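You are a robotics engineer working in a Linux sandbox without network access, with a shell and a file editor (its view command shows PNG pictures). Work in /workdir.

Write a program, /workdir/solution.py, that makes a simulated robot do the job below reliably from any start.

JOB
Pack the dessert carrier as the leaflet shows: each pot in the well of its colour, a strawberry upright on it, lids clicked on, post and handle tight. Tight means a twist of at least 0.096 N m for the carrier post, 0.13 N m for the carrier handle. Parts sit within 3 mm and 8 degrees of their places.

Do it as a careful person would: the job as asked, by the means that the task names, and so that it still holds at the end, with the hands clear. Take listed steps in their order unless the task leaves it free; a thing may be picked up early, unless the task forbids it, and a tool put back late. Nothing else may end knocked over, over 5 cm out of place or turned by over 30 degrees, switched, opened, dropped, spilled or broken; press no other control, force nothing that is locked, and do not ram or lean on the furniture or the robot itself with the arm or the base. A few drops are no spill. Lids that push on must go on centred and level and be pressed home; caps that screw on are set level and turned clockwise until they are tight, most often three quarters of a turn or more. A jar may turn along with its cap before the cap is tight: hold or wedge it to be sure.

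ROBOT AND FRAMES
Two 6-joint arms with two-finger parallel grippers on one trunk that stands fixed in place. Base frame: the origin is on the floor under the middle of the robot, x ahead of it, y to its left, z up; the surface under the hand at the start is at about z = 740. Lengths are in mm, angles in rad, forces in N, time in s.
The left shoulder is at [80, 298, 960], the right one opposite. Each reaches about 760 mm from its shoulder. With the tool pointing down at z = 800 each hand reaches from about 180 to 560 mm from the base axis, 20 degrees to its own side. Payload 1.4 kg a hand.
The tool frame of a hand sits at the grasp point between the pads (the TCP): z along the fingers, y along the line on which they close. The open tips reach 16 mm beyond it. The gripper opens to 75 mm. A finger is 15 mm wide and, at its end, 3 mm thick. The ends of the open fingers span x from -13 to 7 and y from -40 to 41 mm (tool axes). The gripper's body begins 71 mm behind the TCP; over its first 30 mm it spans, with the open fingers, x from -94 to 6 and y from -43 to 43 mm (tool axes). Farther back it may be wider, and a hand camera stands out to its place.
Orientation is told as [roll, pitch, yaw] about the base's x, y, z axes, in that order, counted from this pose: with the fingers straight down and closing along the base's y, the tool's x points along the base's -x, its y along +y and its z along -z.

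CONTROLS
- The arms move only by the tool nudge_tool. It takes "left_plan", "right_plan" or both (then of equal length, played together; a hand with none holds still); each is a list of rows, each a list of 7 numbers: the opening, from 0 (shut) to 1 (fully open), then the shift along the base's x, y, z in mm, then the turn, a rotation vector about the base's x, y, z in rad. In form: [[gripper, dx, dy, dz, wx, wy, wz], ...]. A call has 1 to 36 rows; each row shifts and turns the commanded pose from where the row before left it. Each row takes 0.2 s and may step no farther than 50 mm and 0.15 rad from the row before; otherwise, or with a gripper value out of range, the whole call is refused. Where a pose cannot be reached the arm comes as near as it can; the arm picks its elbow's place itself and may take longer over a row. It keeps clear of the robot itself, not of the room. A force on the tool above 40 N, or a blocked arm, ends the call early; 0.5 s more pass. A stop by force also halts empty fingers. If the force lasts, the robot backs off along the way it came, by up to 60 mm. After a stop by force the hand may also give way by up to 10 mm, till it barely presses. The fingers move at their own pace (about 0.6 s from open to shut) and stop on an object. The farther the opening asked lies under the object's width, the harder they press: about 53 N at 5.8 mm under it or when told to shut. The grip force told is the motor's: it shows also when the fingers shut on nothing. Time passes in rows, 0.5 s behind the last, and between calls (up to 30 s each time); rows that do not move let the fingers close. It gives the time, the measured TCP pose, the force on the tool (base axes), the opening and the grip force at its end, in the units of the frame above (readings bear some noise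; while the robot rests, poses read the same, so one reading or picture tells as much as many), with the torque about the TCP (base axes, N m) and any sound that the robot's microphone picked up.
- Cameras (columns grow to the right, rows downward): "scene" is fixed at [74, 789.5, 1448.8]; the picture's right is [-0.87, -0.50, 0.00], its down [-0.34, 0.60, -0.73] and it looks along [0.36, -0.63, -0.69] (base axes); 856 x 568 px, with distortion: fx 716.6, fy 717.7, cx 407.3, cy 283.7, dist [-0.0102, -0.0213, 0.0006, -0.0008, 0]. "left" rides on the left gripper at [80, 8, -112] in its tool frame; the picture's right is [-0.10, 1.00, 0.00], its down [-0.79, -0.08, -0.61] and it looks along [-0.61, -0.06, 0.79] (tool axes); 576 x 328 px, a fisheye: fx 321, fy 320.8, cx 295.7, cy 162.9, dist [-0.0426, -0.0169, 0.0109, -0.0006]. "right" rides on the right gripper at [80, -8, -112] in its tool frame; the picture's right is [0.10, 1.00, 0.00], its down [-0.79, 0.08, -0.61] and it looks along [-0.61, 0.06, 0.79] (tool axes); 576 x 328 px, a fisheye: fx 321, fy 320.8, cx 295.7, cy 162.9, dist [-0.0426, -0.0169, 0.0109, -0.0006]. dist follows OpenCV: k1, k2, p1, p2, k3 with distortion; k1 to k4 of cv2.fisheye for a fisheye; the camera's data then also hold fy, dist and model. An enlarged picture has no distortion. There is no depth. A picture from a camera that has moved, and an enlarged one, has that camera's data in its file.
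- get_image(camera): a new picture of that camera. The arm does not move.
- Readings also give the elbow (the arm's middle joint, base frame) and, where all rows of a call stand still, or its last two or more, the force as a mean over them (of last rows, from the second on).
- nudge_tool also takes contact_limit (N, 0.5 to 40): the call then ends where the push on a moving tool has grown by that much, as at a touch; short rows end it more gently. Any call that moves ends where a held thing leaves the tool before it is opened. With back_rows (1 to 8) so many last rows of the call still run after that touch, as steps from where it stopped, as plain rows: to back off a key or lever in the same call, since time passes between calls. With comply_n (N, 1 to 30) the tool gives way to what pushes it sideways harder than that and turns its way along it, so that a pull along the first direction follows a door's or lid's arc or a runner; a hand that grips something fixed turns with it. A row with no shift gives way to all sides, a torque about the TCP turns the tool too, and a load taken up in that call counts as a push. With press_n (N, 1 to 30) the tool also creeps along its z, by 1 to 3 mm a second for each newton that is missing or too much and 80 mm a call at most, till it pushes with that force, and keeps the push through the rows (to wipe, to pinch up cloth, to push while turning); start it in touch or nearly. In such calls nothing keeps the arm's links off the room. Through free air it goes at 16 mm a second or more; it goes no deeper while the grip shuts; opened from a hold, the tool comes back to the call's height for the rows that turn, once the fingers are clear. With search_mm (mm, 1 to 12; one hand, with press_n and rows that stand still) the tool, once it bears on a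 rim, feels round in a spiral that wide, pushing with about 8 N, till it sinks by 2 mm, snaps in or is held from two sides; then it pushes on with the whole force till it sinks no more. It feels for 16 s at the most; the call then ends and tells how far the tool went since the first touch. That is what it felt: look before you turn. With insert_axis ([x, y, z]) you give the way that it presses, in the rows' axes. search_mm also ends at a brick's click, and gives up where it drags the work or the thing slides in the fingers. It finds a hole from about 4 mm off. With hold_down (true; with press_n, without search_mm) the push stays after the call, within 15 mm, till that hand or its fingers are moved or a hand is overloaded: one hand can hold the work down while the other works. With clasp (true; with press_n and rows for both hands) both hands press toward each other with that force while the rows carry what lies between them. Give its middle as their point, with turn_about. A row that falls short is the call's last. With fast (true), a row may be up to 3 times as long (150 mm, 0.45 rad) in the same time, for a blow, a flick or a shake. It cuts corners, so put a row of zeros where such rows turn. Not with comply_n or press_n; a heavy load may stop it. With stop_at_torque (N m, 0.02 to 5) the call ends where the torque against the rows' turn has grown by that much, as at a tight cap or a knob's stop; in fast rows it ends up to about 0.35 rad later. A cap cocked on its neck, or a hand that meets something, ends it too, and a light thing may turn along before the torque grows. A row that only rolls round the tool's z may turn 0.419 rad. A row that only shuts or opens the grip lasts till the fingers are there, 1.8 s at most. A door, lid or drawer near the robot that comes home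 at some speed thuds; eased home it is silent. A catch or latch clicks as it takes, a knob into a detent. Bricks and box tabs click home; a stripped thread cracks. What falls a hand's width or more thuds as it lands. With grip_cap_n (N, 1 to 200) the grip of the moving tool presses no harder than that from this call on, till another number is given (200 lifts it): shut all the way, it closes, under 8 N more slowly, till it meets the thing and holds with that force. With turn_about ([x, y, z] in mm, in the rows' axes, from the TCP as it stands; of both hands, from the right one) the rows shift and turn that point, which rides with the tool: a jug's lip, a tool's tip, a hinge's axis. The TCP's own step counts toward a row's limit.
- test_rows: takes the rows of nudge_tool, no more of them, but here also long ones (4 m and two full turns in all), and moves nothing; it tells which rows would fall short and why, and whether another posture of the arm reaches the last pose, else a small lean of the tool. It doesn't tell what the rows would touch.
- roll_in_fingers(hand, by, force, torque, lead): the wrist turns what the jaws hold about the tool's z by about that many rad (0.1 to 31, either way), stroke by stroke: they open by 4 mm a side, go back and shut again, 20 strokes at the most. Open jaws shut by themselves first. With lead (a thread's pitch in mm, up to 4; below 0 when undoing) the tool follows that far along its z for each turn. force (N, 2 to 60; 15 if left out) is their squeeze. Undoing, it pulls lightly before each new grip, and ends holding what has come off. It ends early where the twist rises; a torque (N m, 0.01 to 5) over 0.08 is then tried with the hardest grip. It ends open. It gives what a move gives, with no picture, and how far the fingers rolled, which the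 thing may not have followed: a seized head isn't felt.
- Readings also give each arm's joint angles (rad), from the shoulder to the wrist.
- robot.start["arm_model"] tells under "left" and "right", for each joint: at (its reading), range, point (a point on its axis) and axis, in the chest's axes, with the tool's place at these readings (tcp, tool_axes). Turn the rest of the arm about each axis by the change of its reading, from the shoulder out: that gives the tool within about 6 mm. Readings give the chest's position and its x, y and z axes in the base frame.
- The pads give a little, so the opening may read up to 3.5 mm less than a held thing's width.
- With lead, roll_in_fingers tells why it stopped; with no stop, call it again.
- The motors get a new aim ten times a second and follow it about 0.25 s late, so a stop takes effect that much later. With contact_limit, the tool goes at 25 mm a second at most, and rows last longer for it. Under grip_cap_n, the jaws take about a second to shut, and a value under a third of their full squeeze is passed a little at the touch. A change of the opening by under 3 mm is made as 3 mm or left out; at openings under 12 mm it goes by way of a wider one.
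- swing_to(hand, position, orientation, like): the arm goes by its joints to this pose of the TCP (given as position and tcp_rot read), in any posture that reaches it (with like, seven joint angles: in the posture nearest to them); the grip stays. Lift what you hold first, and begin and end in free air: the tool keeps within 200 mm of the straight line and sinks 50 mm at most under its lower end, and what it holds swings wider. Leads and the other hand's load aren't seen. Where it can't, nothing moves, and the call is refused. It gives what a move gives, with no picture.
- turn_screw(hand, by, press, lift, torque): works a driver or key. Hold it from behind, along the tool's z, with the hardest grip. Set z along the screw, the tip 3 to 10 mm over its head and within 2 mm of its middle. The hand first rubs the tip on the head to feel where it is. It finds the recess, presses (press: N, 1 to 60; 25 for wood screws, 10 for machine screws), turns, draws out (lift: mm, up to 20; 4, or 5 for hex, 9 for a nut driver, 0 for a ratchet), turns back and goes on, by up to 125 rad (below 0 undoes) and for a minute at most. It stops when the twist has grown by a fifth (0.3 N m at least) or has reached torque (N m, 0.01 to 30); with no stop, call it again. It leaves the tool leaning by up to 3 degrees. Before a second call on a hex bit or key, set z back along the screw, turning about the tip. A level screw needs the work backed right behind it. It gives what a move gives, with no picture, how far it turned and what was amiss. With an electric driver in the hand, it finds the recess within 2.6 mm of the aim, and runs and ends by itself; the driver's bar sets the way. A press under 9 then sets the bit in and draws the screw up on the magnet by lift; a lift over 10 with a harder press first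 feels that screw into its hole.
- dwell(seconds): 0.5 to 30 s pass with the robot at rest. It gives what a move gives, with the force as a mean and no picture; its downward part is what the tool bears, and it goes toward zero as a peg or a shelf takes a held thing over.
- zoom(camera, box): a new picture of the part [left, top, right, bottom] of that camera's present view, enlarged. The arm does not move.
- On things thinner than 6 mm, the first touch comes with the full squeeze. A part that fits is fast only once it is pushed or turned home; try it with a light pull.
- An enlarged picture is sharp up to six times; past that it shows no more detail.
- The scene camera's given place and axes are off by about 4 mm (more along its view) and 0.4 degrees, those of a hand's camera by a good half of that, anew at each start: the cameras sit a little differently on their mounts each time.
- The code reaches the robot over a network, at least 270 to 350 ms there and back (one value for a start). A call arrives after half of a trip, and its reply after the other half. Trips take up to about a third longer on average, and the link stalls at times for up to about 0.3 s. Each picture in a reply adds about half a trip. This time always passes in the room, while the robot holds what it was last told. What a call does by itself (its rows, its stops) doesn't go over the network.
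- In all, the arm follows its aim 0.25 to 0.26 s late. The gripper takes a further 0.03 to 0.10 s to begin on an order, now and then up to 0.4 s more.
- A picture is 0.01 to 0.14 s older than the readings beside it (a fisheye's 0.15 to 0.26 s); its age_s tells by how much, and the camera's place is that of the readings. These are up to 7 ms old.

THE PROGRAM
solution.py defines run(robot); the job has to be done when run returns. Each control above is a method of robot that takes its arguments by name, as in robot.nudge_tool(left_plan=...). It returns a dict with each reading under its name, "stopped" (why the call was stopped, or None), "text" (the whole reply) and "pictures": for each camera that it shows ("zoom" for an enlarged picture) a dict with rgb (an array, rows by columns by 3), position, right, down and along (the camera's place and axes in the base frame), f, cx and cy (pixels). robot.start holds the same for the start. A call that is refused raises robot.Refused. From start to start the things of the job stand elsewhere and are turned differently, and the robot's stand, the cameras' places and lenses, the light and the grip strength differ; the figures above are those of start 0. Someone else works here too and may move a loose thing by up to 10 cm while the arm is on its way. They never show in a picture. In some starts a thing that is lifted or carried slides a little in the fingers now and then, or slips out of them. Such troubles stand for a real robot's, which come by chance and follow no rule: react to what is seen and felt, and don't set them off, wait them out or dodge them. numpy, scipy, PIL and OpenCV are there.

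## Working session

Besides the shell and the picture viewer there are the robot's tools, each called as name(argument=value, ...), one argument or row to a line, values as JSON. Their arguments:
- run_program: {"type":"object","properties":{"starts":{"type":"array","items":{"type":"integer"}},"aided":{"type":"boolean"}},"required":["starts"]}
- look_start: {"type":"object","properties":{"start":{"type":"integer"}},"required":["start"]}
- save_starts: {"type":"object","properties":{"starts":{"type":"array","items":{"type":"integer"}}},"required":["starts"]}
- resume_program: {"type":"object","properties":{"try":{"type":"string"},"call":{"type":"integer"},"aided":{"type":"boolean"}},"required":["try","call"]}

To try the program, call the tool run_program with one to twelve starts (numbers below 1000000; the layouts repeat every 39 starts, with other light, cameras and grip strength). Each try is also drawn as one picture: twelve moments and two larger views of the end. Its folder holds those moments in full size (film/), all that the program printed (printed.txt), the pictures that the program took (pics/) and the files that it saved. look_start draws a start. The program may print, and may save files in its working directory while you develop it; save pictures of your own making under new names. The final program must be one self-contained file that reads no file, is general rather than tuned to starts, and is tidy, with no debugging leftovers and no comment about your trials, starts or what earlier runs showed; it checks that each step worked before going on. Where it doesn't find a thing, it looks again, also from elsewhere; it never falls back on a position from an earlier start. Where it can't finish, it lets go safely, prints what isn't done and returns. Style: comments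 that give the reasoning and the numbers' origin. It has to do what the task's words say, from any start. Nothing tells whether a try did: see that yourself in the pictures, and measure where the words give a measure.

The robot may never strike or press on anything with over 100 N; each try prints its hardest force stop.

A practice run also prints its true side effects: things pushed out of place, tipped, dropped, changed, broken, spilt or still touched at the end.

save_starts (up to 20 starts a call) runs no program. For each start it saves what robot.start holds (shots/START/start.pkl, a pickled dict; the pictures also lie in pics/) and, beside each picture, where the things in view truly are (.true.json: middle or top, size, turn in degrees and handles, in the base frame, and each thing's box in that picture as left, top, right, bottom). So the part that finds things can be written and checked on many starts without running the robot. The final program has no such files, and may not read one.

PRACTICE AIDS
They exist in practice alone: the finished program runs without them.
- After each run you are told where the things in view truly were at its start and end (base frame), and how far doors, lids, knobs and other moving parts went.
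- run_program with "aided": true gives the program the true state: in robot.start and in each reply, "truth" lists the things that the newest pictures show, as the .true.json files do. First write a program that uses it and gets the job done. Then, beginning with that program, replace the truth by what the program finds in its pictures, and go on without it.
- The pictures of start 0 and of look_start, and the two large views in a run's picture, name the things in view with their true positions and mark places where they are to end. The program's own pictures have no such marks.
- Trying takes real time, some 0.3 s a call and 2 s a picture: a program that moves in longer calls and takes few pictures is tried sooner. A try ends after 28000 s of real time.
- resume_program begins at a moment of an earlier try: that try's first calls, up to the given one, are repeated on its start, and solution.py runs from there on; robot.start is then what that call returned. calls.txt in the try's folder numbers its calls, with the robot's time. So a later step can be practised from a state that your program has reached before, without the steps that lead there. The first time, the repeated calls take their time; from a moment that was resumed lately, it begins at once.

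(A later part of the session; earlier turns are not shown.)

run_program(
  starts=[1,4,5,7,11,14,16,18,21,34],
  aided=true,
)

```text
start 1: the program ran to its end; ended at 2588 s after 1136 calls; force stops 0; side effects: none; picture: runs/030_start1/film.png
truly, at the start (base frame, mm): carrier base middle [363.0, 88.0, 754.0], turned -88.0 degrees; strawberry fluff pot middle [248.0, 574.0, 770.0], turned -8.0 degrees; small strawberry middle [389.0, 510.0, 755.0], turned -51.0 degrees; lemon fluff pot middle [524.0, 298.0, 770.0], turned 71.0 degrees; small strawberry middle [347.0, 458.0, 755.0], turned 175.0 degrees; chocolate fluff pot middle [410.0, 253.0, 770.0], turned -18.0 degrees; small strawberry middle [350.0, 345.0, 755.0], turned 62.0 degrees; blueberry fluff pot middle [529.0, 105.0, 770.0], turned 41.0 degrees; small strawberry middle [210.0, 177.0, 755.0], turned 49.0 degrees; cool pack middle [462.0, 442.0, 774.0], turned 11.0 degrees; keeper disc middle [497.0, -133.0, 749.0], turned -91.0 degrees; dome lid middle [241.0, -150.0, 759.0], turned -69.0 degrees; dome lid middle [240.0, -378.0, 759.0], turned 10.0 degrees; dome lid middle [356.0, -84.0, 759.0], turned -95.0 degrees; dome lid middle [200.0, 89.0, 759.0], turned -36.0 degrees; carrier post middle [244.0, -271.0, 808.0], turned -89.0 degrees
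truly, at the end (base frame, mm): carrier base middle [363.0, 88.0, 754.0], turned -88.0 degrees; strawberry fluff pot middle [314.0, 134.0, 785.0], turned -116.0 degrees; small strawberry middle [314.0, 132.0, 822.0], turned -51.0 degrees; lemon fluff pot middle [317.0, 39.0, 785.0], turned 103.0 degrees; small strawberry middle [317.0, 40.0, 822.0], turned 68.0 degrees; chocolate fluff pot middle [411.0, 43.0, 785.0], turned -17.0 degrees; small strawberry middle [410.0, 134.0, 770.0], turned 52.0 degrees; blueberry fluff pot middle [586.0, 275.0, 770.0], turned 60.0 degrees; small strawberry middle [210.0, 177.0, 755.0], turned 49.0 degrees; cool pack middle [362.0, 88.0, 789.0], turned -48.0 degrees; keeper disc middle [497.0, -133.0, 749.0], turned -91.0 degrees; dome lid middle [241.0, -150.0, 759.0], turned -69.0 degrees; dome lid middle [240.0, -378.0, 759.0], turned 10.0 degrees; dome lid middle [356.0, -84.0, 759.0], turned -95.0 degrees; dome lid middle [255.0, -65.0, 759.0], turned -25.0 degrees; carrier post middle [363.0, 88.0, 816.0], turned 24.0 degrees
T 92 the post has not caught its thread
T 108 the post has not caught its thread
T 549 the strawberry has not stayed in its place
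T 772 the strawberry could not be picked up
T 953 the strawberry is not well in its place
T 1044 the strawberry could not be picked up
T 1135 the strawberry could not be picked up
Stopped because the strawberry could not be picked up. Not done: put a strawberry on the purple pot; put a strawberry on the brown pot; click a lid onto the yellow pot; click a lid onto the pink pot; click a lid onto the purple pot; click a lid onto the brown pot; put the keeper disc on; put the handle on; tighten the handle; draw the hands back.
real 2243 cpu 361 calls 1137 MB 315

start 4: the program ran to its end; ended at 2553 s after 1120 calls; force stops 0; side effects: none; picture: runs/030_start4/film.png
truly, at the start (base frame, mm): carrier base middle [444.0, -79.0, 754.0], turned -90.0 degrees; strawberry fluff pot middle [515.0, 329.0, 770.0], turned 149.0 degrees; small strawberry middle [530.0, 203.0, 755.0], turned 131.0 degrees; lemon fluff pot middle [465.0, 111.0, 770.0], turned -95.0 degrees; small strawberry middle [390.0, 86.0, 755.0], turned -84.0 degrees; chocolate fluff pot middle [573.0, 77.0, 770.0], turned 134.0 degrees; small strawberry middle [437.0, 307.0, 755.0], turned 42.0 degrees; blueberry fluff pot middle [647.0, 340.0, 770.0], turned -160.0 degrees; small strawberry middle [447.0, 174.0, 755.0], turned -17.0 degrees; cool pack middle [735.0, 201.0, 774.0], turned -94.0 degrees; keeper disc middle [584.0, -275.0, 749.0], turned -90.0 degrees; dome lid middle [279.0, 22.0, 759.0], turned -42.0 degrees; dome lid middle [355.0, -522.0, 759.0], turned -14.0 degrees; dome lid middle [289.0, -151.0, 759.0], turned 142.0 degrees; dome lid middle [329.0, -249.0, 759.0], turned -77.0 degrees; carrier post middle [332.0, -409.0, 808.0], turned -94.0 degrees
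truly, at the end (base frame, mm): carrier base middle [444.0, -79.0, 754.0], turned -90.0 degrees; strawberry fluff pot middle [397.0, -31.0, 785.0], turned 98.0 degrees; small strawberry middle [490.0, -127.0, 822.0], turned 167.0 degrees; lemon fluff pot middle [396.0, -126.0, 785.0], turned -106.0 degrees; small strawberry middle [396.0, -126.0, 822.0], turned -93.0 degrees; chocolate fluff pot middle [490.0, -127.0, 785.0], turned 43.0 degrees; blueberry fluff pot middle [491.0, -32.0, 785.0], turned -150.0 degrees; small strawberry middle [395.0, -30.0, 822.0], turned -49.0 degrees; cool pack middle [443.0, -79.0, 789.0], turned -155.0 degrees; keeper disc middle [443.0, -80.0, 855.0], turned -61.0 degrees; dome lid middle [397.0, -31.0, 826.0], turned -31.0 degrees; dome lid middle [491.0, -32.0, 826.0], turned 25.0 degrees; dome lid middle [490.0, -127.0, 826.0], turned 151.0 degrees; dome lid middle [396.0, -126.0, 826.0], turned -47.0 degrees; carrier handle middle [444.0, -79.0, 886.0], turned 177.0 degrees; drying board middle [402.0, -415.0, 750.0], turned -95.0 degrees
T 519 the strawberry is not well in its place
T 575 the strawberry is not well in its place
The carrier is packed.
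real 2059 cpu 156 calls 1121 MB 300

start 5: the program ran to its end; ended at 2643 s after 1158 calls; force stops 0; side effects: none; picture: runs/030_start5/film.png
truly, at the start (base frame, mm): carrier base middle [443.0, 56.0, 754.0], turned -149.0 degrees; strawberry fluff pot middle [251.0, 124.0, 770.0], turned -115.0 degrees; small strawberry middle [483.0, 381.0, 755.0], turned 88.0 degrees; lemon fluff pot middle [365.0, 304.0, 770.0], turned -156.0 degrees; small strawberry middle [182.0, 99.0, 755.0], turned -2.0 degrees; chocolate fluff pot middle [638.0, 262.0, 770.0], turned 120.0 degrees; small strawberry middle [378.0, 395.0, 755.0], turned 27.0 degrees; blueberry fluff pot middle [297.0, 549.0, 770.0], turned -140.0 degrees; small strawberry middle [299.0, 314.0, 750.0], turned -93.0 degrees; cool pack middle [482.0, 453.0, 774.0], turned -54.0 degrees; keeper disc middle [471.0, -181.0, 749.0], turned -96.0 degrees; dome lid middle [347.0, -418.0, 759.0], turned -135.0 degrees; dome lid middle [213.0, -234.0, 759.0], turned -94.0 degrees; dome lid middle [242.0, 34.0, 759.0], turned 176.0 degrees; dome lid middle [253.0, -139.0, 759.0], turned -108.0 degrees; carrier post middle [244.0, -324.0, 808.0], turned -90.0 degrees
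truly, at the end (base frame, mm): carrier base middle [443.0, 56.0, 754.0], turned -149.0 degrees; strawberry fluff pot middle [460.0, 120.0, 785.0], turned -154.0 degrees; small strawberry middle [460.0, 122.0, 822.0], turned -25.0 degrees; lemon fluff pot middle [378.0, 73.0, 785.0], turned -176.0 degrees; small strawberry middle [428.0, -6.0, 822.0], turned -140.0 degrees; chocolate fluff pot middle [427.0, -8.0, 785.0], turned 161.0 degrees; small strawberry middle [377.0, 74.0, 822.0], turned -82.0 degrees; blueberry fluff pot middle [506.0, 39.0, 785.0], turned 123.0 degrees; cool pack middle [442.0, 56.0, 789.0], turned -103.0 degrees; keeper disc middle [442.0, 56.0, 855.0], turned -65.0 degrees; dome lid middle [506.0, 39.0, 826.0], turned -81.0 degrees; dome lid middle [427.0, -8.0, 826.0], turned 178.0 degrees; dome lid middle [460.0, 120.0, 826.0], turned -172.0 degrees; dome lid middle [378.0, 73.0, 826.0], turned -59.0 degrees; carrier handle middle [443.0, 56.0, 889.0], turned 89.0 degrees; fruit slate middle [222.0, 333.0, 743.0], turned -89.0 degrees
T 629 the strawberry is not well in its place
T 682 the strawberry is not well in its place
T 1000 the carrier base is not where it was
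T 1032 the carrier base is not where it was
T 1064 the carrier base is not where it was
T 1126 the carrier base is not where it was
T 1158 the carrier base is not where it was
Stopped because the carrier base is not where it was. Not done: tighten the handle; draw the hands back.
real 2046 cpu 267 calls 1159 MB 330

start 7: the program ran to its end; ended at 2502 s after 1143 calls; force stops 0; side effects: none; picture: runs/030_start7/film.png
truly, at the start (base frame, mm): carrier base middle [424.0, 50.0, 754.0], turned -90.0 degrees; strawberry fluff pot middle [381.0, 239.0, 770.0], turned -172.0 degrees; small strawberry middle [337.0, 533.0, 755.0], turned 42.0 degrees; lemon fluff pot middle [561.0, 241.0, 770.0], turned 179.0 degrees; small strawberry middle [227.0, 372.0, 755.0], turned -117.0 degrees; chocolate fluff pot middle [425.0, 464.0, 770.0], turned 52.0 degrees; small strawberry middle [581.0, 155.0, 755.0], turned 17.0 degrees; blueberry fluff pot middle [530.0, 373.0, 770.0], turned 58.0 degrees; small strawberry middle [290.0, 172.0, 755.0], turned 81.0 degrees; cool pack middle [397.0, 375.0, 774.0], turned 3.0 degrees; keeper disc middle [534.0, -175.0, 749.0], turned -90.0 degrees; dome lid middle [365.0, -109.0, 759.0], turned -88.0 degrees; dome lid middle [364.0, -189.0, 759.0], turned -3.0 degrees; dome lid middle [262.0, 66.0, 759.0], turned -27.0 degrees; dome lid middle [270.0, -70.0, 759.0], turned -167.0 degrees; carrier post middle [355.0, -320.0, 808.0], turned -97.0 degrees
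truly, at the end (base frame, mm): carrier base middle [424.0, 50.0, 754.0], turned -90.0 degrees; strawberry fluff pot middle [377.0, 97.0, 785.0], turned 157.0 degrees; small strawberry middle [375.0, 1.0, 822.0], turned 69.0 degrees; lemon fluff pot middle [377.0, 3.0, 785.0], turned -160.0 degrees; chocolate fluff pot middle [471.0, 2.0, 785.0], turned 23.0 degrees; small strawberry middle [470.0, 3.0, 822.0], turned 157.0 degrees; cool pack middle [424.0, 50.0, 789.0], turned -47.0 degrees; keeper disc middle [423.0, 49.0, 855.0], turned -60.0 degrees; dome lid middle [471.0, 2.0, 826.0], turned 68.0 degrees; dome lid middle [377.0, 3.0, 826.0], turned -57.0 degrees; dome lid middle [377.0, 97.0, 826.0], turned -146.0 degrees; carrier handle middle [424.0, 50.0, 886.0], turned -161.0 degrees; fruit slate middle [294.0, 325.0, 743.0], turned -90.0 degrees; drying board middle [425.0, -328.0, 750.0], turned -97.0 degrees
T 357 the strawberry is not well in its place
T 560 the strawberry is not well in its place
T 623 the strawberry is not well in its place
The carrier is packed.
real 2016 cpu 175 calls 1144 MB 312

start 11: the program ran to its end; ended at 2630 s after 1167 calls; force stops 0; side effects: none; picture: runs/030_start11/film.png
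truly, at the start (base frame, mm): carrier base middle [432.0, 110.0, 754.0], turned 88.0 degrees; strawberry fluff pot middle [591.0, 214.0, 770.0], turned 2.0 degrees; small strawberry middle [626.0, 341.0, 755.0], turned -96.0 degrees; lemon fluff pot middle [375.0, 372.0, 770.0], turned -94.0 degrees; small strawberry middle [486.0, 271.0, 755.0], turned -83.0 degrees; chocolate fluff pot middle [404.0, 278.0, 770.0], turned 125.0 degrees; small strawberry middle [388.0, 564.0, 755.0], turned 83.0 degrees; blueberry fluff pot middle [513.0, 381.0, 770.0], turned 93.0 degrees; small strawberry middle [311.0, 245.0, 755.0], turned -122.0 degrees; cool pack middle [429.0, 496.0, 774.0], turned 98.0 degrees; keeper disc middle [529.0, -114.0, 749.0], turned -86.0 degrees; dome lid middle [270.0, 126.0, 759.0], turned -165.0 degrees; dome lid middle [300.0, -379.0, 759.0], turned 105.0 degrees; dome lid middle [267.0, 1.0, 759.0], turned 122.0 degrees; dome lid middle [320.0, -116.0, 759.0], turned -80.0 degrees; carrier post middle [277.0, -265.0, 808.0], turned -91.0 degrees
truly, at the end (base frame, mm): carrier base middle [405.0, 63.0, 754.0], turned 88.0 degrees; strawberry fluff pot middle [450.0, 13.0, 785.0], turned -21.0 degrees; small strawberry middle [357.0, 112.0, 822.0], turned -147.0 degrees; lemon fluff pot middle [453.0, 108.0, 785.0], turned 133.0 degrees; small strawberry middle [354.0, 17.0, 822.0], turned 31.0 degrees; chocolate fluff pot middle [359.0, 112.0, 785.0], turned 6.0 degrees; blueberry fluff pot middle [356.0, 17.0, 785.0], turned 120.0 degrees; small strawberry middle [451.0, 13.0, 822.0], turned -25.0 degrees; cool pack middle [404.0, 63.0, 789.0], turned 36.0 degrees; keeper disc middle [404.0, 62.0, 855.0], turned -58.0 degrees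; dome lid middle [359.0, 112.0, 826.0], turned 12.0 degrees; dome lid middle [450.0, 13.0, 826.0], turned -118.0 degrees; dome lid middle [356.0, 17.0, 826.0], turned 20.0 degrees; carrier handle middle [405.0, 63.0, 886.0], turned -150.0 degrees; fruit slate middle [294.0, 375.0, 743.0], turned -90.0 degrees; drying board middle [347.0, -266.0, 750.0], turned -91.0 degrees
T 305 the left arm did not get to its goal
  return _methods._mean(a, axis=axis, dtype=dtype,
  ret = um.true_divide(
T 512 the strawberry is not well in its place
T 600 the strawberry is not well in its place
T 856 the handle has not caught its thread
The carrier is packed.
real 2142 cpu 190 calls 1168 MB 301

start 14: the program ran to its end; ended at 3985 s after 1892 calls; force stops 0; side effects: none; picture: runs/030_start14/film.png
truly, at the start (base frame, mm): carrier base middle [445.0, 58.0, 754.0], turned -92.0 degrees; strawberry fluff pot middle [263.0, 131.0, 770.0], turned -97.0 degrees; small strawberry middle [452.0, 486.0, 755.0], turned 110.0 degrees; lemon fluff pot middle [287.0, 525.0, 770.0], turned 33.0 degrees; small strawberry middle [418.0, 366.0, 755.0], turned -80.0 degrees; chocolate fluff pot middle [609.0, 248.0, 770.0], turned 44.0 degrees; small strawberry middle [594.0, 380.0, 755.0], turned 118.0 degrees; blueberry fluff pot middle [520.0, 416.0, 770.0], turned -26.0 degrees; small strawberry middle [247.0, 34.0, 755.0], turned 40.0 degrees; cool pack middle [443.0, 287.0, 774.0], turned -146.0 degrees; keeper disc middle [504.0, -178.0, 749.0], turned -90.0 degrees; dome lid middle [295.0, -450.0, 759.0], turned -118.0 degrees; dome lid middle [608.0, -362.0, 759.0], turned -152.0 degrees; dome lid middle [253.0, -118.0, 759.0], turned -93.0 degrees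; dome lid middle [389.0, -460.0, 759.0], turned 3.0 degrees; carrier post middle [294.0, -320.0, 808.0], turned -90.0 degrees
truly, at the end (base frame, mm): carrier base middle [445.0, 58.0, 754.0], turned -92.0 degrees; strawberry fluff pot middle [399.0, 106.0, 785.0], turned -106.0 degrees; small strawberry middle [396.0, 11.0, 822.0], turned 58.0 degrees; lemon fluff pot middle [396.0, 11.0, 785.0], turned 52.0 degrees; small strawberry middle [438.0, 402.0, 753.0], turned 153.0 degrees; chocolate fluff pot middle [490.0, 10.0, 785.0], turned 13.0 degrees; small strawberry middle [494.0, 104.0, 822.0], turned 12.0 degrees; blueberry fluff pot middle [493.0, 104.0, 785.0], turned -167.0 degrees; small strawberry middle [397.0, 105.0, 822.0], turned 177.0 degrees; cool pack middle [444.0, 58.0, 789.0], turned -177.0 degrees; keeper disc middle [504.0, -178.0, 749.0], turned -90.0 degrees; dome lid middle [295.0, -450.0, 759.0], turned -118.0 degrees; dome lid middle [608.0, -362.0, 759.0], turned -152.0 degrees; dome lid middle [253.0, -118.0, 759.0], turned -93.0 degrees; dome lid middle [389.0, -460.0, 759.0], turned 3.0 degrees; carrier post middle [445.0, 58.0, 816.0], turned 51.0 degrees
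T 228 the left arm did not get to its goal
T 295 the left arm did not get to its goal
T 532 the left arm did not get to its goal
T 720 the fallen strawberry could not be stood up
T 992 the fallen strawberry could not be stood up
T 1216 the fallen strawberry could not be stood up
T 1437 the fallen strawberry could not be stood up
T 1662 the fallen strawberry could not be stood up
T 1891 the fallen strawberry could not be stood up
Stopped because the fallen strawberry could not be stood up. Not done: put a strawberry on the brown pot; click a lid onto the yellow pot; click a lid onto the pink pot; click a lid onto the purple pot; click a lid onto the brown pot; put the keeper disc on; put the handle on; tighten the handle; draw the hands back.
real 2928 cpu 454 calls 1893 MB 379

start 16: the program ran to its end; ended at 2791 s after 1244 calls; force stops 0; side effects: none; picture: runs/030_start16/film.png
truly, at the start (base frame, mm): carrier base middle [483.0, 80.0, 754.0], turned -87.0 degrees; strawberry fluff pot middle [583.0, 428.0, 770.0], turned 60.0 degrees; small strawberry middle [330.0, 80.0, 755.0], turned 142.0 degrees; lemon fluff pot middle [470.0, 479.0, 770.0], turned -85.0 degrees; small strawberry middle [466.0, 244.0, 755.0], turned -129.0 degrees; chocolate fluff pot middle [535.0, 243.0, 770.0], turned -80.0 degrees; small strawberry middle [547.0, 357.0, 755.0], turned 64.0 degrees; blueberry fluff pot middle [340.0, 543.0, 770.0], turned -97.0 degrees; small strawberry middle [343.0, 188.0, 755.0], turned 60.0 degrees; cool pack middle [663.0, 424.0, 774.0], turned -178.0 degrees; keeper disc middle [578.0, -122.0, 749.0], turned -87.0 degrees; dome lid middle [311.0, -9.0, 759.0], turned -57.0 degrees; dome lid middle [589.0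, -264.0, 759.0], turned 177.0 degrees; dome lid middle [409.0, -398.0, 759.0], turned -105.0 degrees; dome lid middle [430.0, -158.0, 759.0], turned -63.0 degrees; carrier post middle [344.0, -270.0, 808.0], turned -90.0 degrees
truly, at the end (base frame, mm): carrier base middle [459.0, 55.0, 754.0], turned -87.0 degrees; strawberry fluff pot middle [410.0, 101.0, 785.0], turned 12.0 degrees; small strawberry middle [506.0, 13.0, 822.0], turned 66.0 degrees; lemon fluff pot middle [414.0, 6.0, 785.0], turned -62.0 degrees; small strawberry middle [411.0, 100.0, 822.0], turned -19.0 degrees; chocolate fluff pot middle [508.0, 11.0, 785.0], turned -85.0 degrees; small strawberry middle [414.0, 4.0, 822.0], turned 101.0 degrees; cool pack middle [459.0, 56.0, 789.0], turned 105.0 degrees; keeper disc middle [459.0, 55.0, 855.0], turned -64.0 degrees; dome lid middle [410.0, 101.0, 826.0], turned -15.0 degrees; dome lid middle [504.0, 104.0, 826.0], turned -141.0 degrees; dome lid middle [508.0, 11.0, 826.0], turned -4.0 degrees; dome lid middle [414.0, 6.0, 826.0], turned -40.0 degrees; carrier handle middle [459.0, 55.0, 886.0], turned -56.0 degrees; drying board middle [413.0, -270.0, 750.0], turned -90.0 degrees
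T 303 the purple pot does not go all the way down
T 612 the right arm did not get to its goal
T 978 the handle does not come tight
The carrier is packed.
real 2208 cpu 190 calls 1245 MB 320

start 18: the program ran to its end; ended at 2473 s after 1110 calls; force stops 0; side effects: none; picture: runs/030_start18/film.png
truly, at the start (base frame, mm): carrier base middle [453.0, 93.0, 754.0], turned -91.0 degrees; strawberry fluff pot middle [441.0, 274.0, 770.0], turned 2.0 degrees; small strawberry middle [603.0, 431.0, 755.0], turned 147.0 degrees; lemon fluff pot middle [634.0, 275.0, 770.0], turned 166.0 degrees; small strawberry middle [357.0, 231.0, 755.0], turned -65.0 degrees; chocolate fluff pot middle [516.0, 460.0, 770.0], turned 113.0 degrees; small strawberry middle [471.0, 583.0, 755.0], turned -1.0 degrees; blueberry fluff pot middle [654.0, 150.0, 770.0], turned -154.0 degrees; small strawberry middle [463.0, 380.0, 755.0], turned 152.0 degrees; cool pack middle [533.0, 330.0, 774.0], turned 173.0 degrees; keeper disc middle [602.0, -120.0, 749.0], turned 1.0 degrees; dome lid middle [447.0, -107.0, 759.0], turned -118.0 degrees; dome lid middle [614.0, -341.0, 759.0], turned 87.0 degrees; dome lid middle [299.0, 110.0, 759.0], turned 61.0 degrees; dome lid middle [333.0, -127.0, 759.0], turned -122.0 degrees; carrier post middle [344.0, -270.0, 808.0], turned -90.0 degrees
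truly, at the end (base frame, mm): carrier base middle [438.0, 35.0, 754.0], turned -92.0 degrees; strawberry fluff pot middle [393.0, 83.0, 785.0], turned -30.0 degrees; small strawberry middle [485.0, -14.0, 822.0], turned 156.0 degrees; lemon fluff pot middle [389.0, -11.0, 785.0], turned -176.0 degrees; small strawberry middle [390.0, -10.0, 822.0], turned -76.0 degrees; chocolate fluff pot middle [483.0, -13.0, 785.0], turned 71.0 degrees; cool pack middle [437.0, 35.0, 789.0], turned 141.0 degrees; keeper disc middle [437.0, 35.0, 855.0], turned 29.0 degrees; dome lid middle [393.0, 83.0, 826.0], turned 67.0 degrees; dome lid middle [483.0, -13.0, 826.0], turned 89.0 degrees; dome lid middle [389.0, -11.0, 826.0], turned -105.0 degrees; carrier handle middle [438.0, 35.0, 886.0], turned -110.0 degrees; fruit slate middle [344.0, 375.0, 743.0], turned -90.0 degrees; drying board middle [414.0, -270.0, 750.0], turned -90.0 degrees
T 462 the strawberry is not well in its place
The carrier is packed.
real 2035 cpu 138 calls 1111 MB 299

start 21: the program ran to its end; ended at 3313 s after 1529 calls; force stops 0; side effects: none; picture: runs/030_start21/film.png
truly, at the start (base frame, mm): carrier base middle [466.0, 91.0, 754.0], turned 3.0 degrees; strawberry fluff pot middle [503.0, 384.0, 770.0], turned -93.0 degrees; small strawberry middle [245.0, 557.0, 755.0], turned 123.0 degrees; lemon fluff pot middle [403.0, 302.0, 770.0], turned 154.0 degrees; small strawberry middle [372.0, 227.0, 755.0], turned -91.0 degrees; chocolate fluff pot middle [222.0, 165.0, 770.0], turned -170.0 degrees; small strawberry middle [599.0, 405.0, 755.0], turned -177.0 degrees; blueberry fluff pot middle [523.0, 518.0, 770.0], turned 74.0 degrees; small strawberry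 middle [402.0, 441.0, 755.0], turned 62.0 degrees; cool pack middle [367.0, 584.0, 774.0], turned 141.0 degrees; keeper disc middle [505.0, -154.0, 749.0], turned -92.0 degrees; dome lid middle [285.0, -70.0, 759.0], turned -95.0 degrees; dome lid middle [321.0, -191.0, 759.0], turned -87.0 degrees; dome lid middle [544.0, -325.0, 759.0], turned 162.0 degrees; dome lid middle [282.0, 40.0, 759.0], turned -133.0 degrees; carrier post middle [246.0, -297.0, 808.0], turned -88.0 degrees
truly, at the end (base frame, mm): carrier base middle [428.0, 31.0, 754.0], turned 3.0 degrees; strawberry fluff pot middle [383.0, -18.0, 785.0], turned -60.0 degrees; small strawberry middle [379.0, 74.0, 822.0], turned 96.0 degrees; lemon fluff pot middle [477.0, -13.0, 785.0], turned 138.0 degrees; small strawberry middle [413.0, 338.0, 753.0], turned 137.0 degrees; chocolate fluff pot middle [472.0, 81.0, 785.0], turned -77.0 degrees; small strawberry middle [477.0, -14.0, 822.0], turned 163.0 degrees; blueberry fluff pot middle [379.0, 75.0, 785.0], turned 7.0 degrees; small strawberry middle [382.0, -19.0, 822.0], turned 78.0 degrees; cool pack middle [427.0, 31.0, 789.0], turned 64.0 degrees; keeper disc middle [505.0, -154.0, 749.0], turned -92.0 degrees; dome lid middle [285.0, -70.0, 759.0], turned -95.0 degrees; dome lid middle [321.0, -191.0, 759.0], turned -87.0 degrees; dome lid middle [544.0, -325.0, 759.0], turned 162.0 degrees; dome lid middle [282.0, 40.0, 759.0], turned -133.0 degrees; carrier post middle [428.0, 31.0, 816.0], turned -8.0 degrees
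T 646 the fallen strawberry could not be stood up
T 863 the fallen strawberry could not be stood up
T 1081 the fallen strawberry could not be stood up
T 1307 the fallen strawberry could not be stood up
T 1528 the fallen strawberry could not be stood up
Stopped because the fallen strawberry could not be stood up. Not done: put a strawberry on the brown pot; click a lid onto the yellow pot; click a lid onto the pink pot; click a lid onto the purple pot; click a lid onto the brown pot; put the keeper disc on; put the handle on; tighten the handle; draw the hands back.
real 2480 cpu 377 calls 1530 MB 379

start 34: the program ran to its end; ended at 3240 s after 1432 calls; force stops 0; side effects: none; picture: runs/030_start34/film.png
truly, at the start (base frame, mm): carrier base middle [451.0, -24.0, 754.0], turned -88.0 degrees; strawberry fluff pot middle [485.0, 182.0, 770.0], turned 34.0 degrees; small strawberry middle [445.0, 444.0, 755.0], turned -154.0 degrees; lemon fluff pot middle [665.0, 252.0, 770.0], turned -74.0 degrees; small strawberry middle [239.0, 310.0, 761.0], turned 150.0 degrees; chocolate fluff pot middle [516.0, 297.0, 770.0], turned 73.0 degrees; small strawberry middle [387.0, 405.0, 755.0], turned 104.0 degrees; blueberry fluff pot middle [601.0, 15.0, 770.0], turned 176.0 degrees; small strawberry middle [394.0, 133.0, 755.0], turned -45.0 degrees; cool pack middle [305.0, 468.0, 774.0], turned 130.0 degrees; keeper disc middle [527.0, -253.0, 749.0], turned -93.0 degrees; dome lid middle [268.0, -42.0, 759.0], turned 132.0 degrees; dome lid middle [286.0, -263.0, 759.0], turned -26.0 degrees; dome lid middle [391.0, -182.0, 759.0], turned -88.0 degrees; dome lid middle [385.0, -286.0, 759.0], turned -92.0 degrees; carrier post middle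 [416.0, -438.0, 808.0], turned -74.0 degrees
truly, at the end (base frame, mm): carrier base middle [401.0, 4.0, 754.0], turned -88.0 degrees; strawberry fluff pot middle [352.0, 49.0, 785.0], turned 15.0 degrees; small strawberry middle [447.0, 54.0, 822.0], turned 163.0 degrees; lemon fluff pot middle [355.0, -45.0, 785.0], turned -52.0 degrees; small strawberry middle [355.0, -44.0, 822.0], turned 52.0 degrees; chocolate fluff pot middle [449.0, -41.0, 785.0], turned 67.0 degrees; small strawberry middle [352.0, 48.0, 822.0], turned 121.0 degrees; blueberry fluff pot middle [447.0, 53.0, 785.0], turned 86.0 degrees; small strawberry middle [450.0, -44.0, 822.0], turned 60.0 degrees; cool pack middle [400.0, 5.0, 789.0], turned 62.0 degrees; keeper disc middle [400.0, 4.0, 855.0], turned -52.0 degrees; dome lid middle [449.0, -41.0, 826.0], turned 85.0 degrees; dome lid middle [447.0, 53.0, 826.0], turned -82.0 degrees; dome lid middle [352.0, 49.0, 826.0], turned -125.0 degrees; dome lid middle [355.0, -45.0, 826.0], turned -50.0 degrees; carrier handle middle [401.0, 4.0, 886.0], turned 87.0 degrees
T 166 the fallen post could not be stood up
T 903 the strawberry is not well in its place
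The carrier is packed.
real 2509 cpu 269 calls 1433 MB 360
```

```bash
cd /workdir; cat t_bb.py; cat t_bc.py; cat seg.sh lg.sh; cat dev.py
```

```text
exec(open('dev.py').read())
run=sys.argv[1]; V,_=load(run); ims=[]
for v in V:
    if 'strawberry' in v.tag and any(w in v.tag for w in('held','check','near')):
        fr=v.more[0]; held='held' in v.tag; cam=inv(v.arm.mount)@fr if held else inv(v.frame)@fr
        im=big(v,4)
        for i,P,uv,n,c in v.more[1]: dots(im,uv,4,(255,0,0),20); dots(im,v.pixels(apply(cam,P)),4,(0,255,0),16)
        dots(im,v.pixels(apply(cam,lathe([(9,0)])[::4])),4,(0,255,255),12)
        u=v.pixels(apply(cam,[0,0,12])).astype(int); im=np.pad(im,((400,400),(400,400),(0,0))); c=im[u[1]*4+400-190:u[1]*4+400+190,u[0]*4+400-190:u[0]*4+400+190].copy()
        cv2.putText(c,v.tag[:12],(5,20),0,.7,(0,0,0),2); ims.append(c)
sheet(ims[:15],5)
exec(open('dev.py').read())
for run in sys.argv[1:]:
    V,_=load(run); B={v.tag.split()[0]:v for v in V if v.tag.endswith(' base')}
    for v in V:
        if 'check straw' in v.tag:
            b=B[v.tag.split()[0]]; base=b.more[0]; v.classify(v.tab)
            pots=[(n,s) for n,s in b.more[1] if 'pot' in n]; n,s=min(pots,key=lambda p:norm((base@p[1])[:2,3]-v.more[0][:2,3]))
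            g=base@pose(s[:3,3]+UP*FLUFF_TOP); out=[]
            for zs in (2,0.3):
                f=locate(v,BERRY,g,(4,zs,0.01,0),(16,8,4,2.5,2)); out.append(gap(f.frame,g)[:3])
            p=locate(v,POTS[n.split()[0]],base@s,(1.5,0.3,0.005,0),screens=placed(BERRY.solids,f.frame))
            ray=g[:3,3]-v.frame[:3,3]
            print(run,v.tag[:4],n[:5],g[:2,3].round(),out[0],out[1],'pot',round(p.support,2),gap(p.frame,base@s)[:3],'ray',ray/norm(ray))
#!/bin/sh
# seg.sh run from to [width]
awk -v a=$2 -v b=$3 '$1>=a && $1<=b' runs/$1/dev.txt | grep -vE "^[0-9]* (travel|aim)" | sed 's/  */ /g; s/\[ /[/g; s/ \]/]/g' | awk '{k=$1" "$2; if(k!=p||$2!="base")print; p=k}' | cut -c1-${4:-130}
#!/bin/sh
# lg.sh run pattern [width]
grep -E "$2" runs/$1/dev.txt | sed 's/  */ /g; s/\[ /[/g; s/ \]/]/g' | cut -c1-${3:-150}
import glob,pickle,time,json,os,sys
exec(''.join(open(f).read() for f in sorted(glob.glob('/workdir/src/*.py'))))
np.set_printoptions(linewidth=200,suppress=True,precision=2)
COL=dict(table=(170,140,110),white=(255,255,255),black=(0,0,0),grey=(110,110,110),yellow=(0,255,255),pink=(200,150,255),purple=(200,0,160),brown=(20,60,120),red=(0,0,255),blue=(255,60,0),wood=(90,170,210),green=(80,200,80),floor=(0,120,255))
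def classimg(v): return sum(v.classes[k][...,None]*np.array(c) /255 for k,c in COL.items()).astype(np.uint8)
def big(v,z=2): return cv2.resize(v.picture['rgb'][...,::-1].copy(),None,fx=z,fy=z,interpolation=cv2.INTER_CUBIC)
def dots(im,uv,z,col,r=12):
    for a in uv:
        if np.isfinite(a).all() and abs(a).max()<5000: cv2.circle(im,tuple(int(t) for t in((a+.5)*z-.5)*16),r,col,-1,cv2.LINE_AA,4)
def draw(f,z=2,k=0,im=None):
    v,fr=f.place(f.x)[k][:2]; im=big(v,z) if im is None else im
    for i,P,uv,n,c in f.seen:
        if i==k: dots(im,uv,z,(0,0,255),14); dots(im,v.pixels(apply(fr,P)),z,(0,255,0))
    return im
def sheet(ims,cols,path='/workdir/v/a.png'):
    h=max(i.shape[0] for i in ims); w=max(i.shape[1] for i in ims); ims=[np.pad(i,((0,h-i.shape[0]),(0,w-i.shape[1]),(0,0))) for i in ims]
    ims+=[ims[0]*0]*(-len(ims)%cols); cv2.imwrite(path,np.vstack([np.hstack(ims[i:i+cols]) for i in range(0,len(ims),cols)]))
class Still:
    class Refused(Exception): pass
    def __init__(s,st): s.start=st
    def get_image(s,camera): return s.start
def start(s): return pickle.load(open(f'/workdir/shots/{s}/start.pkl','rb'))
DEG=np.array([1,1,1,57.3,57.3,57.3])
def unp(p):
    f=open(p,'rb'); K=[]
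    while True:
        try: K.append(pickle.load(f))
        except Exception: return K[0] if K and isinstance(K[0],list) else K
def load(run,final=True):
    K=unp(f'/workdir/runs/{run}/keep.pkl'); st=pickle.load(open(f'/workdir/runs/{run}/log.pkl','rb'))[0][2]
    tr=[k for k in K if k[0]=='truth']; arms={h:Arm(Still(st),h) for h in('left','right')}; V=[]
    for k in K:
        if k[0]=='truth': continue
        tag,h,p,q,w,M,e,tab=k[:8]; a=arms[h]; a.mount=M; a.errors=tr[0][3][h=='right'] if tr else e
        v=View(p,a.tool(q)@M); v.arm,v.q,v.opening,v.tag,v.tab,v.more=a,q,w,tag,tab,k[8:]; a.mask(v); V.append(v)
    return V,(tr[0] if tr else None)
def crop(v,P,r=70,z=3,im=None):
    u=v.project(np.array(P)).astype(int); im=big(v,z) if im is None else im; im=np.pad(im,((r*z*2,)*2,(r*z*2,)*2,(0,0))); u=u.clip(0,[575,327])
    return im[(u[1]+r)*z:(u[1]+3*r)*z,(u[0]+r)*z:(u[0]+3*r)*z]
def tagxy(v): return eval(v.tag[v.tag.index('['):])

def history(run,name):
    L=pickle.load(open(f'/workdir/runs/{run}/log.pkl','rb')); a=Arm(Still(L[0][2]),name); C=a.forward(a.q); H=[]
    for i,(n,k,r) in enumerate(L):
        if n=='swing_to' and k['hand']==name: C=pose(k['position'],Rotation.from_euler('xyz',k['orientation']).as_matrix()@DOWN_AXES)
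        if n=='nudge_tool' and name+'_plan' in k:
            rows=[]
            for row in k[name+'_plan']: C=nudged(C,np.array(row[1:])); rows.append(a.backward(C))
            a.read(r); H.append((i,np.array(rows),a.q.copy(),a.width,a.force,a.torque))
    return a,H
def world(run,n):
    g=dict(globals()); L=pickle.load(open(f'/workdir/runs/{run}/log.pkl','rb'))
    KK=[BASE,POST,PACK,*POTS.values(),BERRY,LID,DISC,LAID_HANDLE,HANDLE]+[k for k in list(globals().values()) if isinstance(k,Kind)]
    class U(pickle.Unpickler):
        def persistent_load(s,p): return {'tilted':lambda:tilted(KK[p[1]],p[2]),'robot':lambda:Still(L[0][2]),'kind':lambda:KK[p[1]],'cls':lambda:globals()[p[1]],'none':lambda:None}[p[0]]()
    return U(open(f'/workdir/runs/{run}/ck_{n}.pkl','rb')).load()
def say(*a): pass
def keep(*a): pass
def show(W): print([(t.kind.name[:4],*map(int,t.frame[:3,3]),t.trust) for t in W.sighted])
```

```bash
cd /workdir; ./lg.sh 030_start1 'TROUBLE|CKPT|CHECK str|anyway|righted|STOPPED|SOUND' 170 | sed -n 1,70p
```

```text
48 CKPT find the parts None
48 CKPT account for all of them None
48 CKPT bring the base within reach None
69 CKPT clear the ground round the base 169.4
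91 TROUBLE the post has not caught its thread
107 TROUBLE the post has not caught its thread
173 CKPT put the post on 410.2
261 STOPPED nudge_tool stopped in row 36 (left hand): the torque grew by the amount asked; the commanded pose is now the measured one
274 STOPPED nudge_tool stopped in row 3 (left hand): the torque grew by the amount asked; the commanded pose is now the measured one
278 CKPT tighten the post 655.1
299 CKPT put the cool pack over the post None
319 CKPT put the yellow pot in its well None
339 CKPT put the pink pot in its well None
378 CKPT put the purple pot in its well None
397 CKPT put the brown pot in its well None
403 anyway strawberry [344. 460. 748.] (np.float64(0.92), 110, array([0.65, 0.34, -0.68]), array([343. , 460.87, 740.]), 62, 59)
417 righted 20 [1. 0. -0.09]
431 anyway strawberry [372. 468. 757.] (np.float64(0.89), 107, array([-0.67, 0.51, 0.54]), array([371.17, 467.55, 740.]), 59, 46)
442 righted 0.0 [0. 0. 1.]
456 anyway strawberry [404. 460. 748.] (np.float64(0.91), 109, array([-0.09, 0.14, 0.99]), array([403.35, 460.72, 740.]), 60, 52)
486 CHECK strawberry 0.9 36 [0.57 0.54 -0. -0. 0. 0.]
486 CKPT put a strawberry on the yellow pot None
492 anyway strawberry [384. 512. 748.] (np.float64(0.78), 93, array([0.08, -0.23, 0.97]), array([384.89, 512.65, 740.]), 52, 51)
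516 CHECK strawberry 0.82 33 [0.26 -1.17 -0.01 0.02 0. -0.]
516 CKPT put a strawberry on the pink pot None
522 anyway strawberry [348. 348. 748.] (np.float64(0.84), 101, array([0.01, 0.12, 0.99]), array([346.96, 348.3 , 740.]), 60, 54)
542 CHECK strawberry 0.0 0 [-0. -0. 0. 0. -0. 0.]
548 anyway strawberry [376. 52. 838.] (np.float64(0.2), 14, array([0.41, -0.76, 0.5]), array([376.6 , 52.56, 821.48]), -8, -99)
548 TROUBLE the strawberry has not stayed in its place
583 anyway strawberry [156. 120. 757.] (np.float64(0.4), 16, array([0.71, 0.41, -0.58]), array([150.21, 118.51, 747.61]), 3, -3)
589 anyway strawberry [640. 564. 757.] (np.float64(0.53), 64, array([0. , -0.99, -0.11]), array([645.03, 566.2 , 746.11]), 19, 6)
595 anyway strawberry [640. 636. 757.] (np.float64(0.35), 42, array([-0.38, -0.72, -0.58]), array([643.66, 633.4 , 748.71]), 1, -8)
595 anyway strawberry [704. 508. 757.] (np.float64(0.28), 33, array([-0.81, -0.01, -0.59]), array([705.99, 511.15, 749.21]), -8, -13)
609 anyway strawberry [640. 564. 757.] (np.float64(0.48), 58, array([-0.47, -0.88, -0.05]), array([643.77, 568.59, 746.58]), 15, -99)
615 anyway strawberry [696. 512. 757.] (np.float64(0.29), 35, array([0.5 , 0.86, -0.08]), array([702.76, 515.61, 748.37]), -6, -11)
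615 anyway strawberry [640. 636. 757.] (np.float64(0.36), 43, array([-0.4 , -0.7 , -0.59]), array([644.28, 634.77, 749.26]), 2, -99)
629 anyway strawberry [640. 564. 757.] (np.float64(0.44), 53, array([-0.87, 0.48, -0.12]), array([644.3 , 564.12, 748.73]), 14, 7)
629 anyway strawberry [760. 504. 757.] (np.float64(0.13), 16, array([-1. , 0.03, -0.07]), array([764.02, 496.39, 749.92]), -23, -26)
643 anyway strawberry [640. 564. 757.] (np.float64(0.49), 59, array([0.46, -0.72, -0.51]), array([644.44, 567.02, 746.68]), 17, 6)
649 anyway strawberry [704. 508. 757.] (np.float64(0.18), 22, array([0.08, -0.99, -0.12]), array([705.13, 503.72, 747.34]), -14, -22)
649 anyway strawberry [640. 636. 757.] (np.float64(0.31), 37, array([-0.51, -0.85, -0.14]), array([643.66, 633.18, 749.79]), -3, -99)
663 anyway strawberry [640. 564. 757.] (np.float64(0.53), 64, array([-0.02, -0.99, -0.12]), array([644.39, 567.08, 746.6]), 17, 8)
669 anyway strawberry [640. 636. 757.] (np.float64(0.38), 45, array([-0.51, -0.85, -0.13]), array([642.09, 632.59, 748.77]), 4, -99)
669 anyway strawberry [704. 508. 757.] (np.float64(0.22), 27, array([-0.09, 1. , -0.04]), array([702.1 , 517.77, 747.36]), -9, -19)
683 anyway strawberry [640. 564. 757.] (np.float64(0.49), 59, array([0.37, -0.73, -0.58]), array([642.69, 568.04, 746.55]), 16, -99)
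689 anyway strawberry [704. 508. 757.] (np.float64(0.22), 27, array([-0.76, 0.43, 0.49]), array([701.76, 517.67, 746.04]), -12, -20)
689 anyway strawberry [640. 636. 757.] (np.float64(0.35), 42, array([-0.51, -0.84, -0.16]), array([641.23, 632.59, 750.18]), 2, -99)
703 anyway strawberry [640. 564. 757.] (np.float64(0.48), 58, array([0.42, -0.73, -0.53]), array([647.1 , 565.51, 744.06]), 15, 2)
709 anyway strawberry [708. 508. 757.] (np.float64(0.21), 25, array([-0.43, 0.74, 0.51]), array([707.86, 514.44, 746.74]), -13, -21)
709 anyway strawberry [640. 636. 757.] (np.float64(0.31), 37, array([-0.05, 1. , -0.06]), array([640.98, 628.83, 749.36]), -5, -99)
717 anyway strawberry [640. 564. 757.] (np.float64(0.48), 58, array([0.4 , -0.74, -0.54]), array([645.85, 562. , 746.45]), 17, 5)
723 anyway strawberry [640. 636. 757.] (np.float64(0.32), 39, array([-0. , 1. , -0.03]), array([640.89, 630.35, 749.85]), -1, -99)
723 anyway strawberry [708. 508. 757.] (np.float64(0.21), 25, array([-0.04, 1. , -0.02]), array([704.86, 519.03, 746.73]), -14, -20)
731 anyway strawberry [640. 564. 757.] (np.float64(0.46), 55, array([0.44, -0.72, -0.54]), array([647.18, 562.27, 747.07]), 15, 7)
737 anyway strawberry [640. 636. 757.] (np.float64(0.32), 39, array([-0.47, 0.76, 0.45]), array([640.89, 628.39, 748.1]), -2, -99)
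737 anyway strawberry [712. 508. 757.] (np.float64(0.16), 19, array([-0.05, -1. , -0.05]), array([710.19, 502.36, 743.74]), -19, -24)
751 anyway strawberry [640. 564. 757.] (np.float64(0.48), 58, array([0.42, -0.71, -0.56]), array([644.21, 565.36, 745.83]), 16, 6)
757 anyway strawberry [704. 508. 757.] (np.float64(0.22), 27, array([-0.77, 0.41, 0.49]), array([702.01, 517.22, 745.27]), -14, -20)
757 anyway strawberry [640. 636. 757.] (np.float64(0.2), 24, array([-0.5 , -0.86, -0.08]), array([642.71, 633.26, 750.55]), -11, -99)
765 anyway strawberry [640. 564. 757.] (np.float64(0.48), 58, array([-0.84, 0.53, -0.15]), array([646.75, 561.81, 746.95]), 15, 6)
771 anyway strawberry [640. 636. 757.] (np.float64(0.32), 39, array([-0.01, 1. , -0.08]), array([643.35, 631.27, 748.44]), -2, -10)
771 anyway strawberry [712. 508. 757.] (np.float64(0.16), 19, array([0.01, 0.86, 0.5]), array([713.89, 506.49, 747.36]), -19, -27)
771 TROUBLE the strawberry could not be picked up
821 anyway strawberry [180. 128. 748.] (np.float64(0.3), 12, array([0.88, -0.47, -0.11]), array([182.94, 124.43, 740.]), -2, -4)
821 anyway strawberry [296. 236. 757.] (np.float64(0.42), 17, array([0.01, 0.85, 0.52]), array([295.1 , 233.44, 740.]), 5, 2)
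827 anyway strawberry [644. 556. 757.] (np.float64(0.43), 52, array([0.38, -0.71, -0.59]), array([643.54, 559.26, 749.91]), 12, -99)
827 anyway strawberry [760. 504. 757.] (np.float64(0.11), 13, array([0.01, -1. , -0.08]), array([763.18, 506.31, 748.29]), -25, -29)
828 SOUND thud, thud
835 anyway strawberry [520. 120. 748.] (np.float64(0.9), 108, array([0.91, 0.4 , -0.14]), array([518.34, 121.13, 740.]), 60, 40)
850 righted 20 [1. 0. -0.09]
```

```bash
cd /workdir; ./seg.sh 030_start1 340 378 150; echo; ./seg.sh 030_start1 70 125 150
```

```text
341 hover purple pot [2.84 -1.2 0.17 -0. -0.01 -0.]
343 near 0.67 40 [-0.37 1.39 0.6 -0.01 -0.02 -0.]
347 grip purple pot 52.9 19.8 0.2 [-0.56 0.42 0.32 0.08 0.09 -0.06]
348 put -0.1 27
350 held purple pot 0.73 35 [-1.23 -0.03 -0.24 -0.01 -1.11 0.01] 0
350 base 0.73 116 [0.3 0.4 1.94 -0.08 -0.27 -0.23] [0.5 0.74 0.47 0.34 0.28 0.52]
354 dip [0. 0.] [1.27 -0.32 9.83 -0.11 -0.05 0.07] [-2.02 -0.16 5.53]
356 held purple pot 0.83 40 [0.45 0.04 -0.37 -0.01 0.71 0.01] 0
357 dip [1.73 1.] [0.73 -0.86 9.16 0.29 -0. 0.06] [-2.51 -0.42 5.43]
359 held purple pot 0.69 34 [1.12 0.11 -0.88 0. 2.1 0.] 0
361 dip [0. 2.] [0.4 1.67 8.84 2.59 -0.52 0.05] [-1.74 0.03 5.36]
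363 held purple pot 0.92 46 [1.16 0.04 -0.93 -0.02 2.03 0.01] 0
366 dip [-1.73 1.] [-2.14 0.69 8.72 3.89 -0.38 0.03] [-1.63 -0.3 5.27]
368 held purple pot 0.88 44 [0.89 0.04 -0.83 -0. 1.67 0.] 0
370 dip [-1.73 -1.] [-1.67 -2.27 5.94 4.49 -0.54 0.03] [-0.34 -1.19 3.02]
372 held purple pot 0.92 46 [0.24 -0.07 -0.22 0.02 0.31 -0.02] 0
373 dip [-0. -2.] [-2.42 -3.06 0.21 4.56 -0.17 -0.05] [-0.92 -0.09 1.77]
374 lower [-1.76 -3.27 0.11 4.51 -0.34 -0.04] [0.28 0.28 5.09]
378 base 0.71 220 [-0.52 -0.66 2.02 -0.21 -0.27 0.23] [0.35 0.56 0.35 0.24 0.22 0.25]
378 CHECK purple pot 0.95 57 [0.48 -0.17 -0.35 -0.02 -0. 0.]
378 CKPT put the purple pot in its well None
378 plan brown pot [407.05 255.06 739.91] 0.0 0 0.26 35

72 hover post [2.52 0.75 0.08 -0.04 -0.04 -0.]
74 near 0.81 65 [0.15 0.2 -0.85 -0.04 -0.09 0.]
78 grip post 16.9 33.9 -0.1 [0.39 0.45 0.44 0.02 -0.31 0.12]
79 put 1.5 7
81 held post 0.92 61 [-1.9 -0.02 8.14 0.11 -2.2 -0.03] 6
81 base 0.85 224 [-0.37 -0.65 0.82 -0.02 -0.19 0.02] [0.29 0.3 0.45 0.25 0.27 0.19]
87 dip [0. 0.] [-3.05 -3.84 2.07 -1.31 1.22 0.01] [-1.1 -1.12 2.11]
88 lower [-3.04 -3.59 2.15 -1.26 1.23 0.02] [1.1 1.58 4.26]
90 turn 180 True [2.28 3.4 0.34 -0.82 -1.08 179.81] [-1.36 -1.23 3.04] [-0.02 -0.05 0.03] 16.7 [-0.02, -0.05, 0.03] [-8.19 41.71 0.23 17.06 -3.95 8.54
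91 pull 2.2 11.6 [2.16 2.94 -0.46]
91 TROUBLE the post has not caught its thread
92 put 1.9 7
94 held post 0.9 60 [-0.02 0.31 -0.26 -0.2 -0.23 0.04] 0
94 base 0.91 240 [-0.22 -0.25 0.6 -0.09 -0.17 0.02] [0.28 0.28 0.46 0.26 0.28 0.18]
103 dip [0. 0.] [-1.4 -1.74 2.31 -0.65 0.54 0.1] [-0.37 0.18 3.23]
104 lower [-1.35 -1.66 2.23 -0.49 0.42 0.11] [-1.16 -1.16 4.85]
106 turn 180 True [2.64 3.35 0.59 -0.92 -0.78 179.9] [-2.07 -2.12 3.03] [0.01 -0.02 0.05] 16.7 [0.01, -0.02, 0.05] [-8.4 42.5 1.2 15.52 -5.18 9.79]
107 pull 2.5 12.0 [1.25 1.91 -0.65]
107 TROUBLE the post has not caught its thread
108 place post 0.2 1 [232. 40.]
110 held post 0.88 59 [0.13 -0.02 -0. -0.03 -0.11 0.01] 0
113 dip [0. 0.] [-0.65 -2.27 -4.84 -1. 0.54 0.08] [-0.47 -0.8 -0.21]
```

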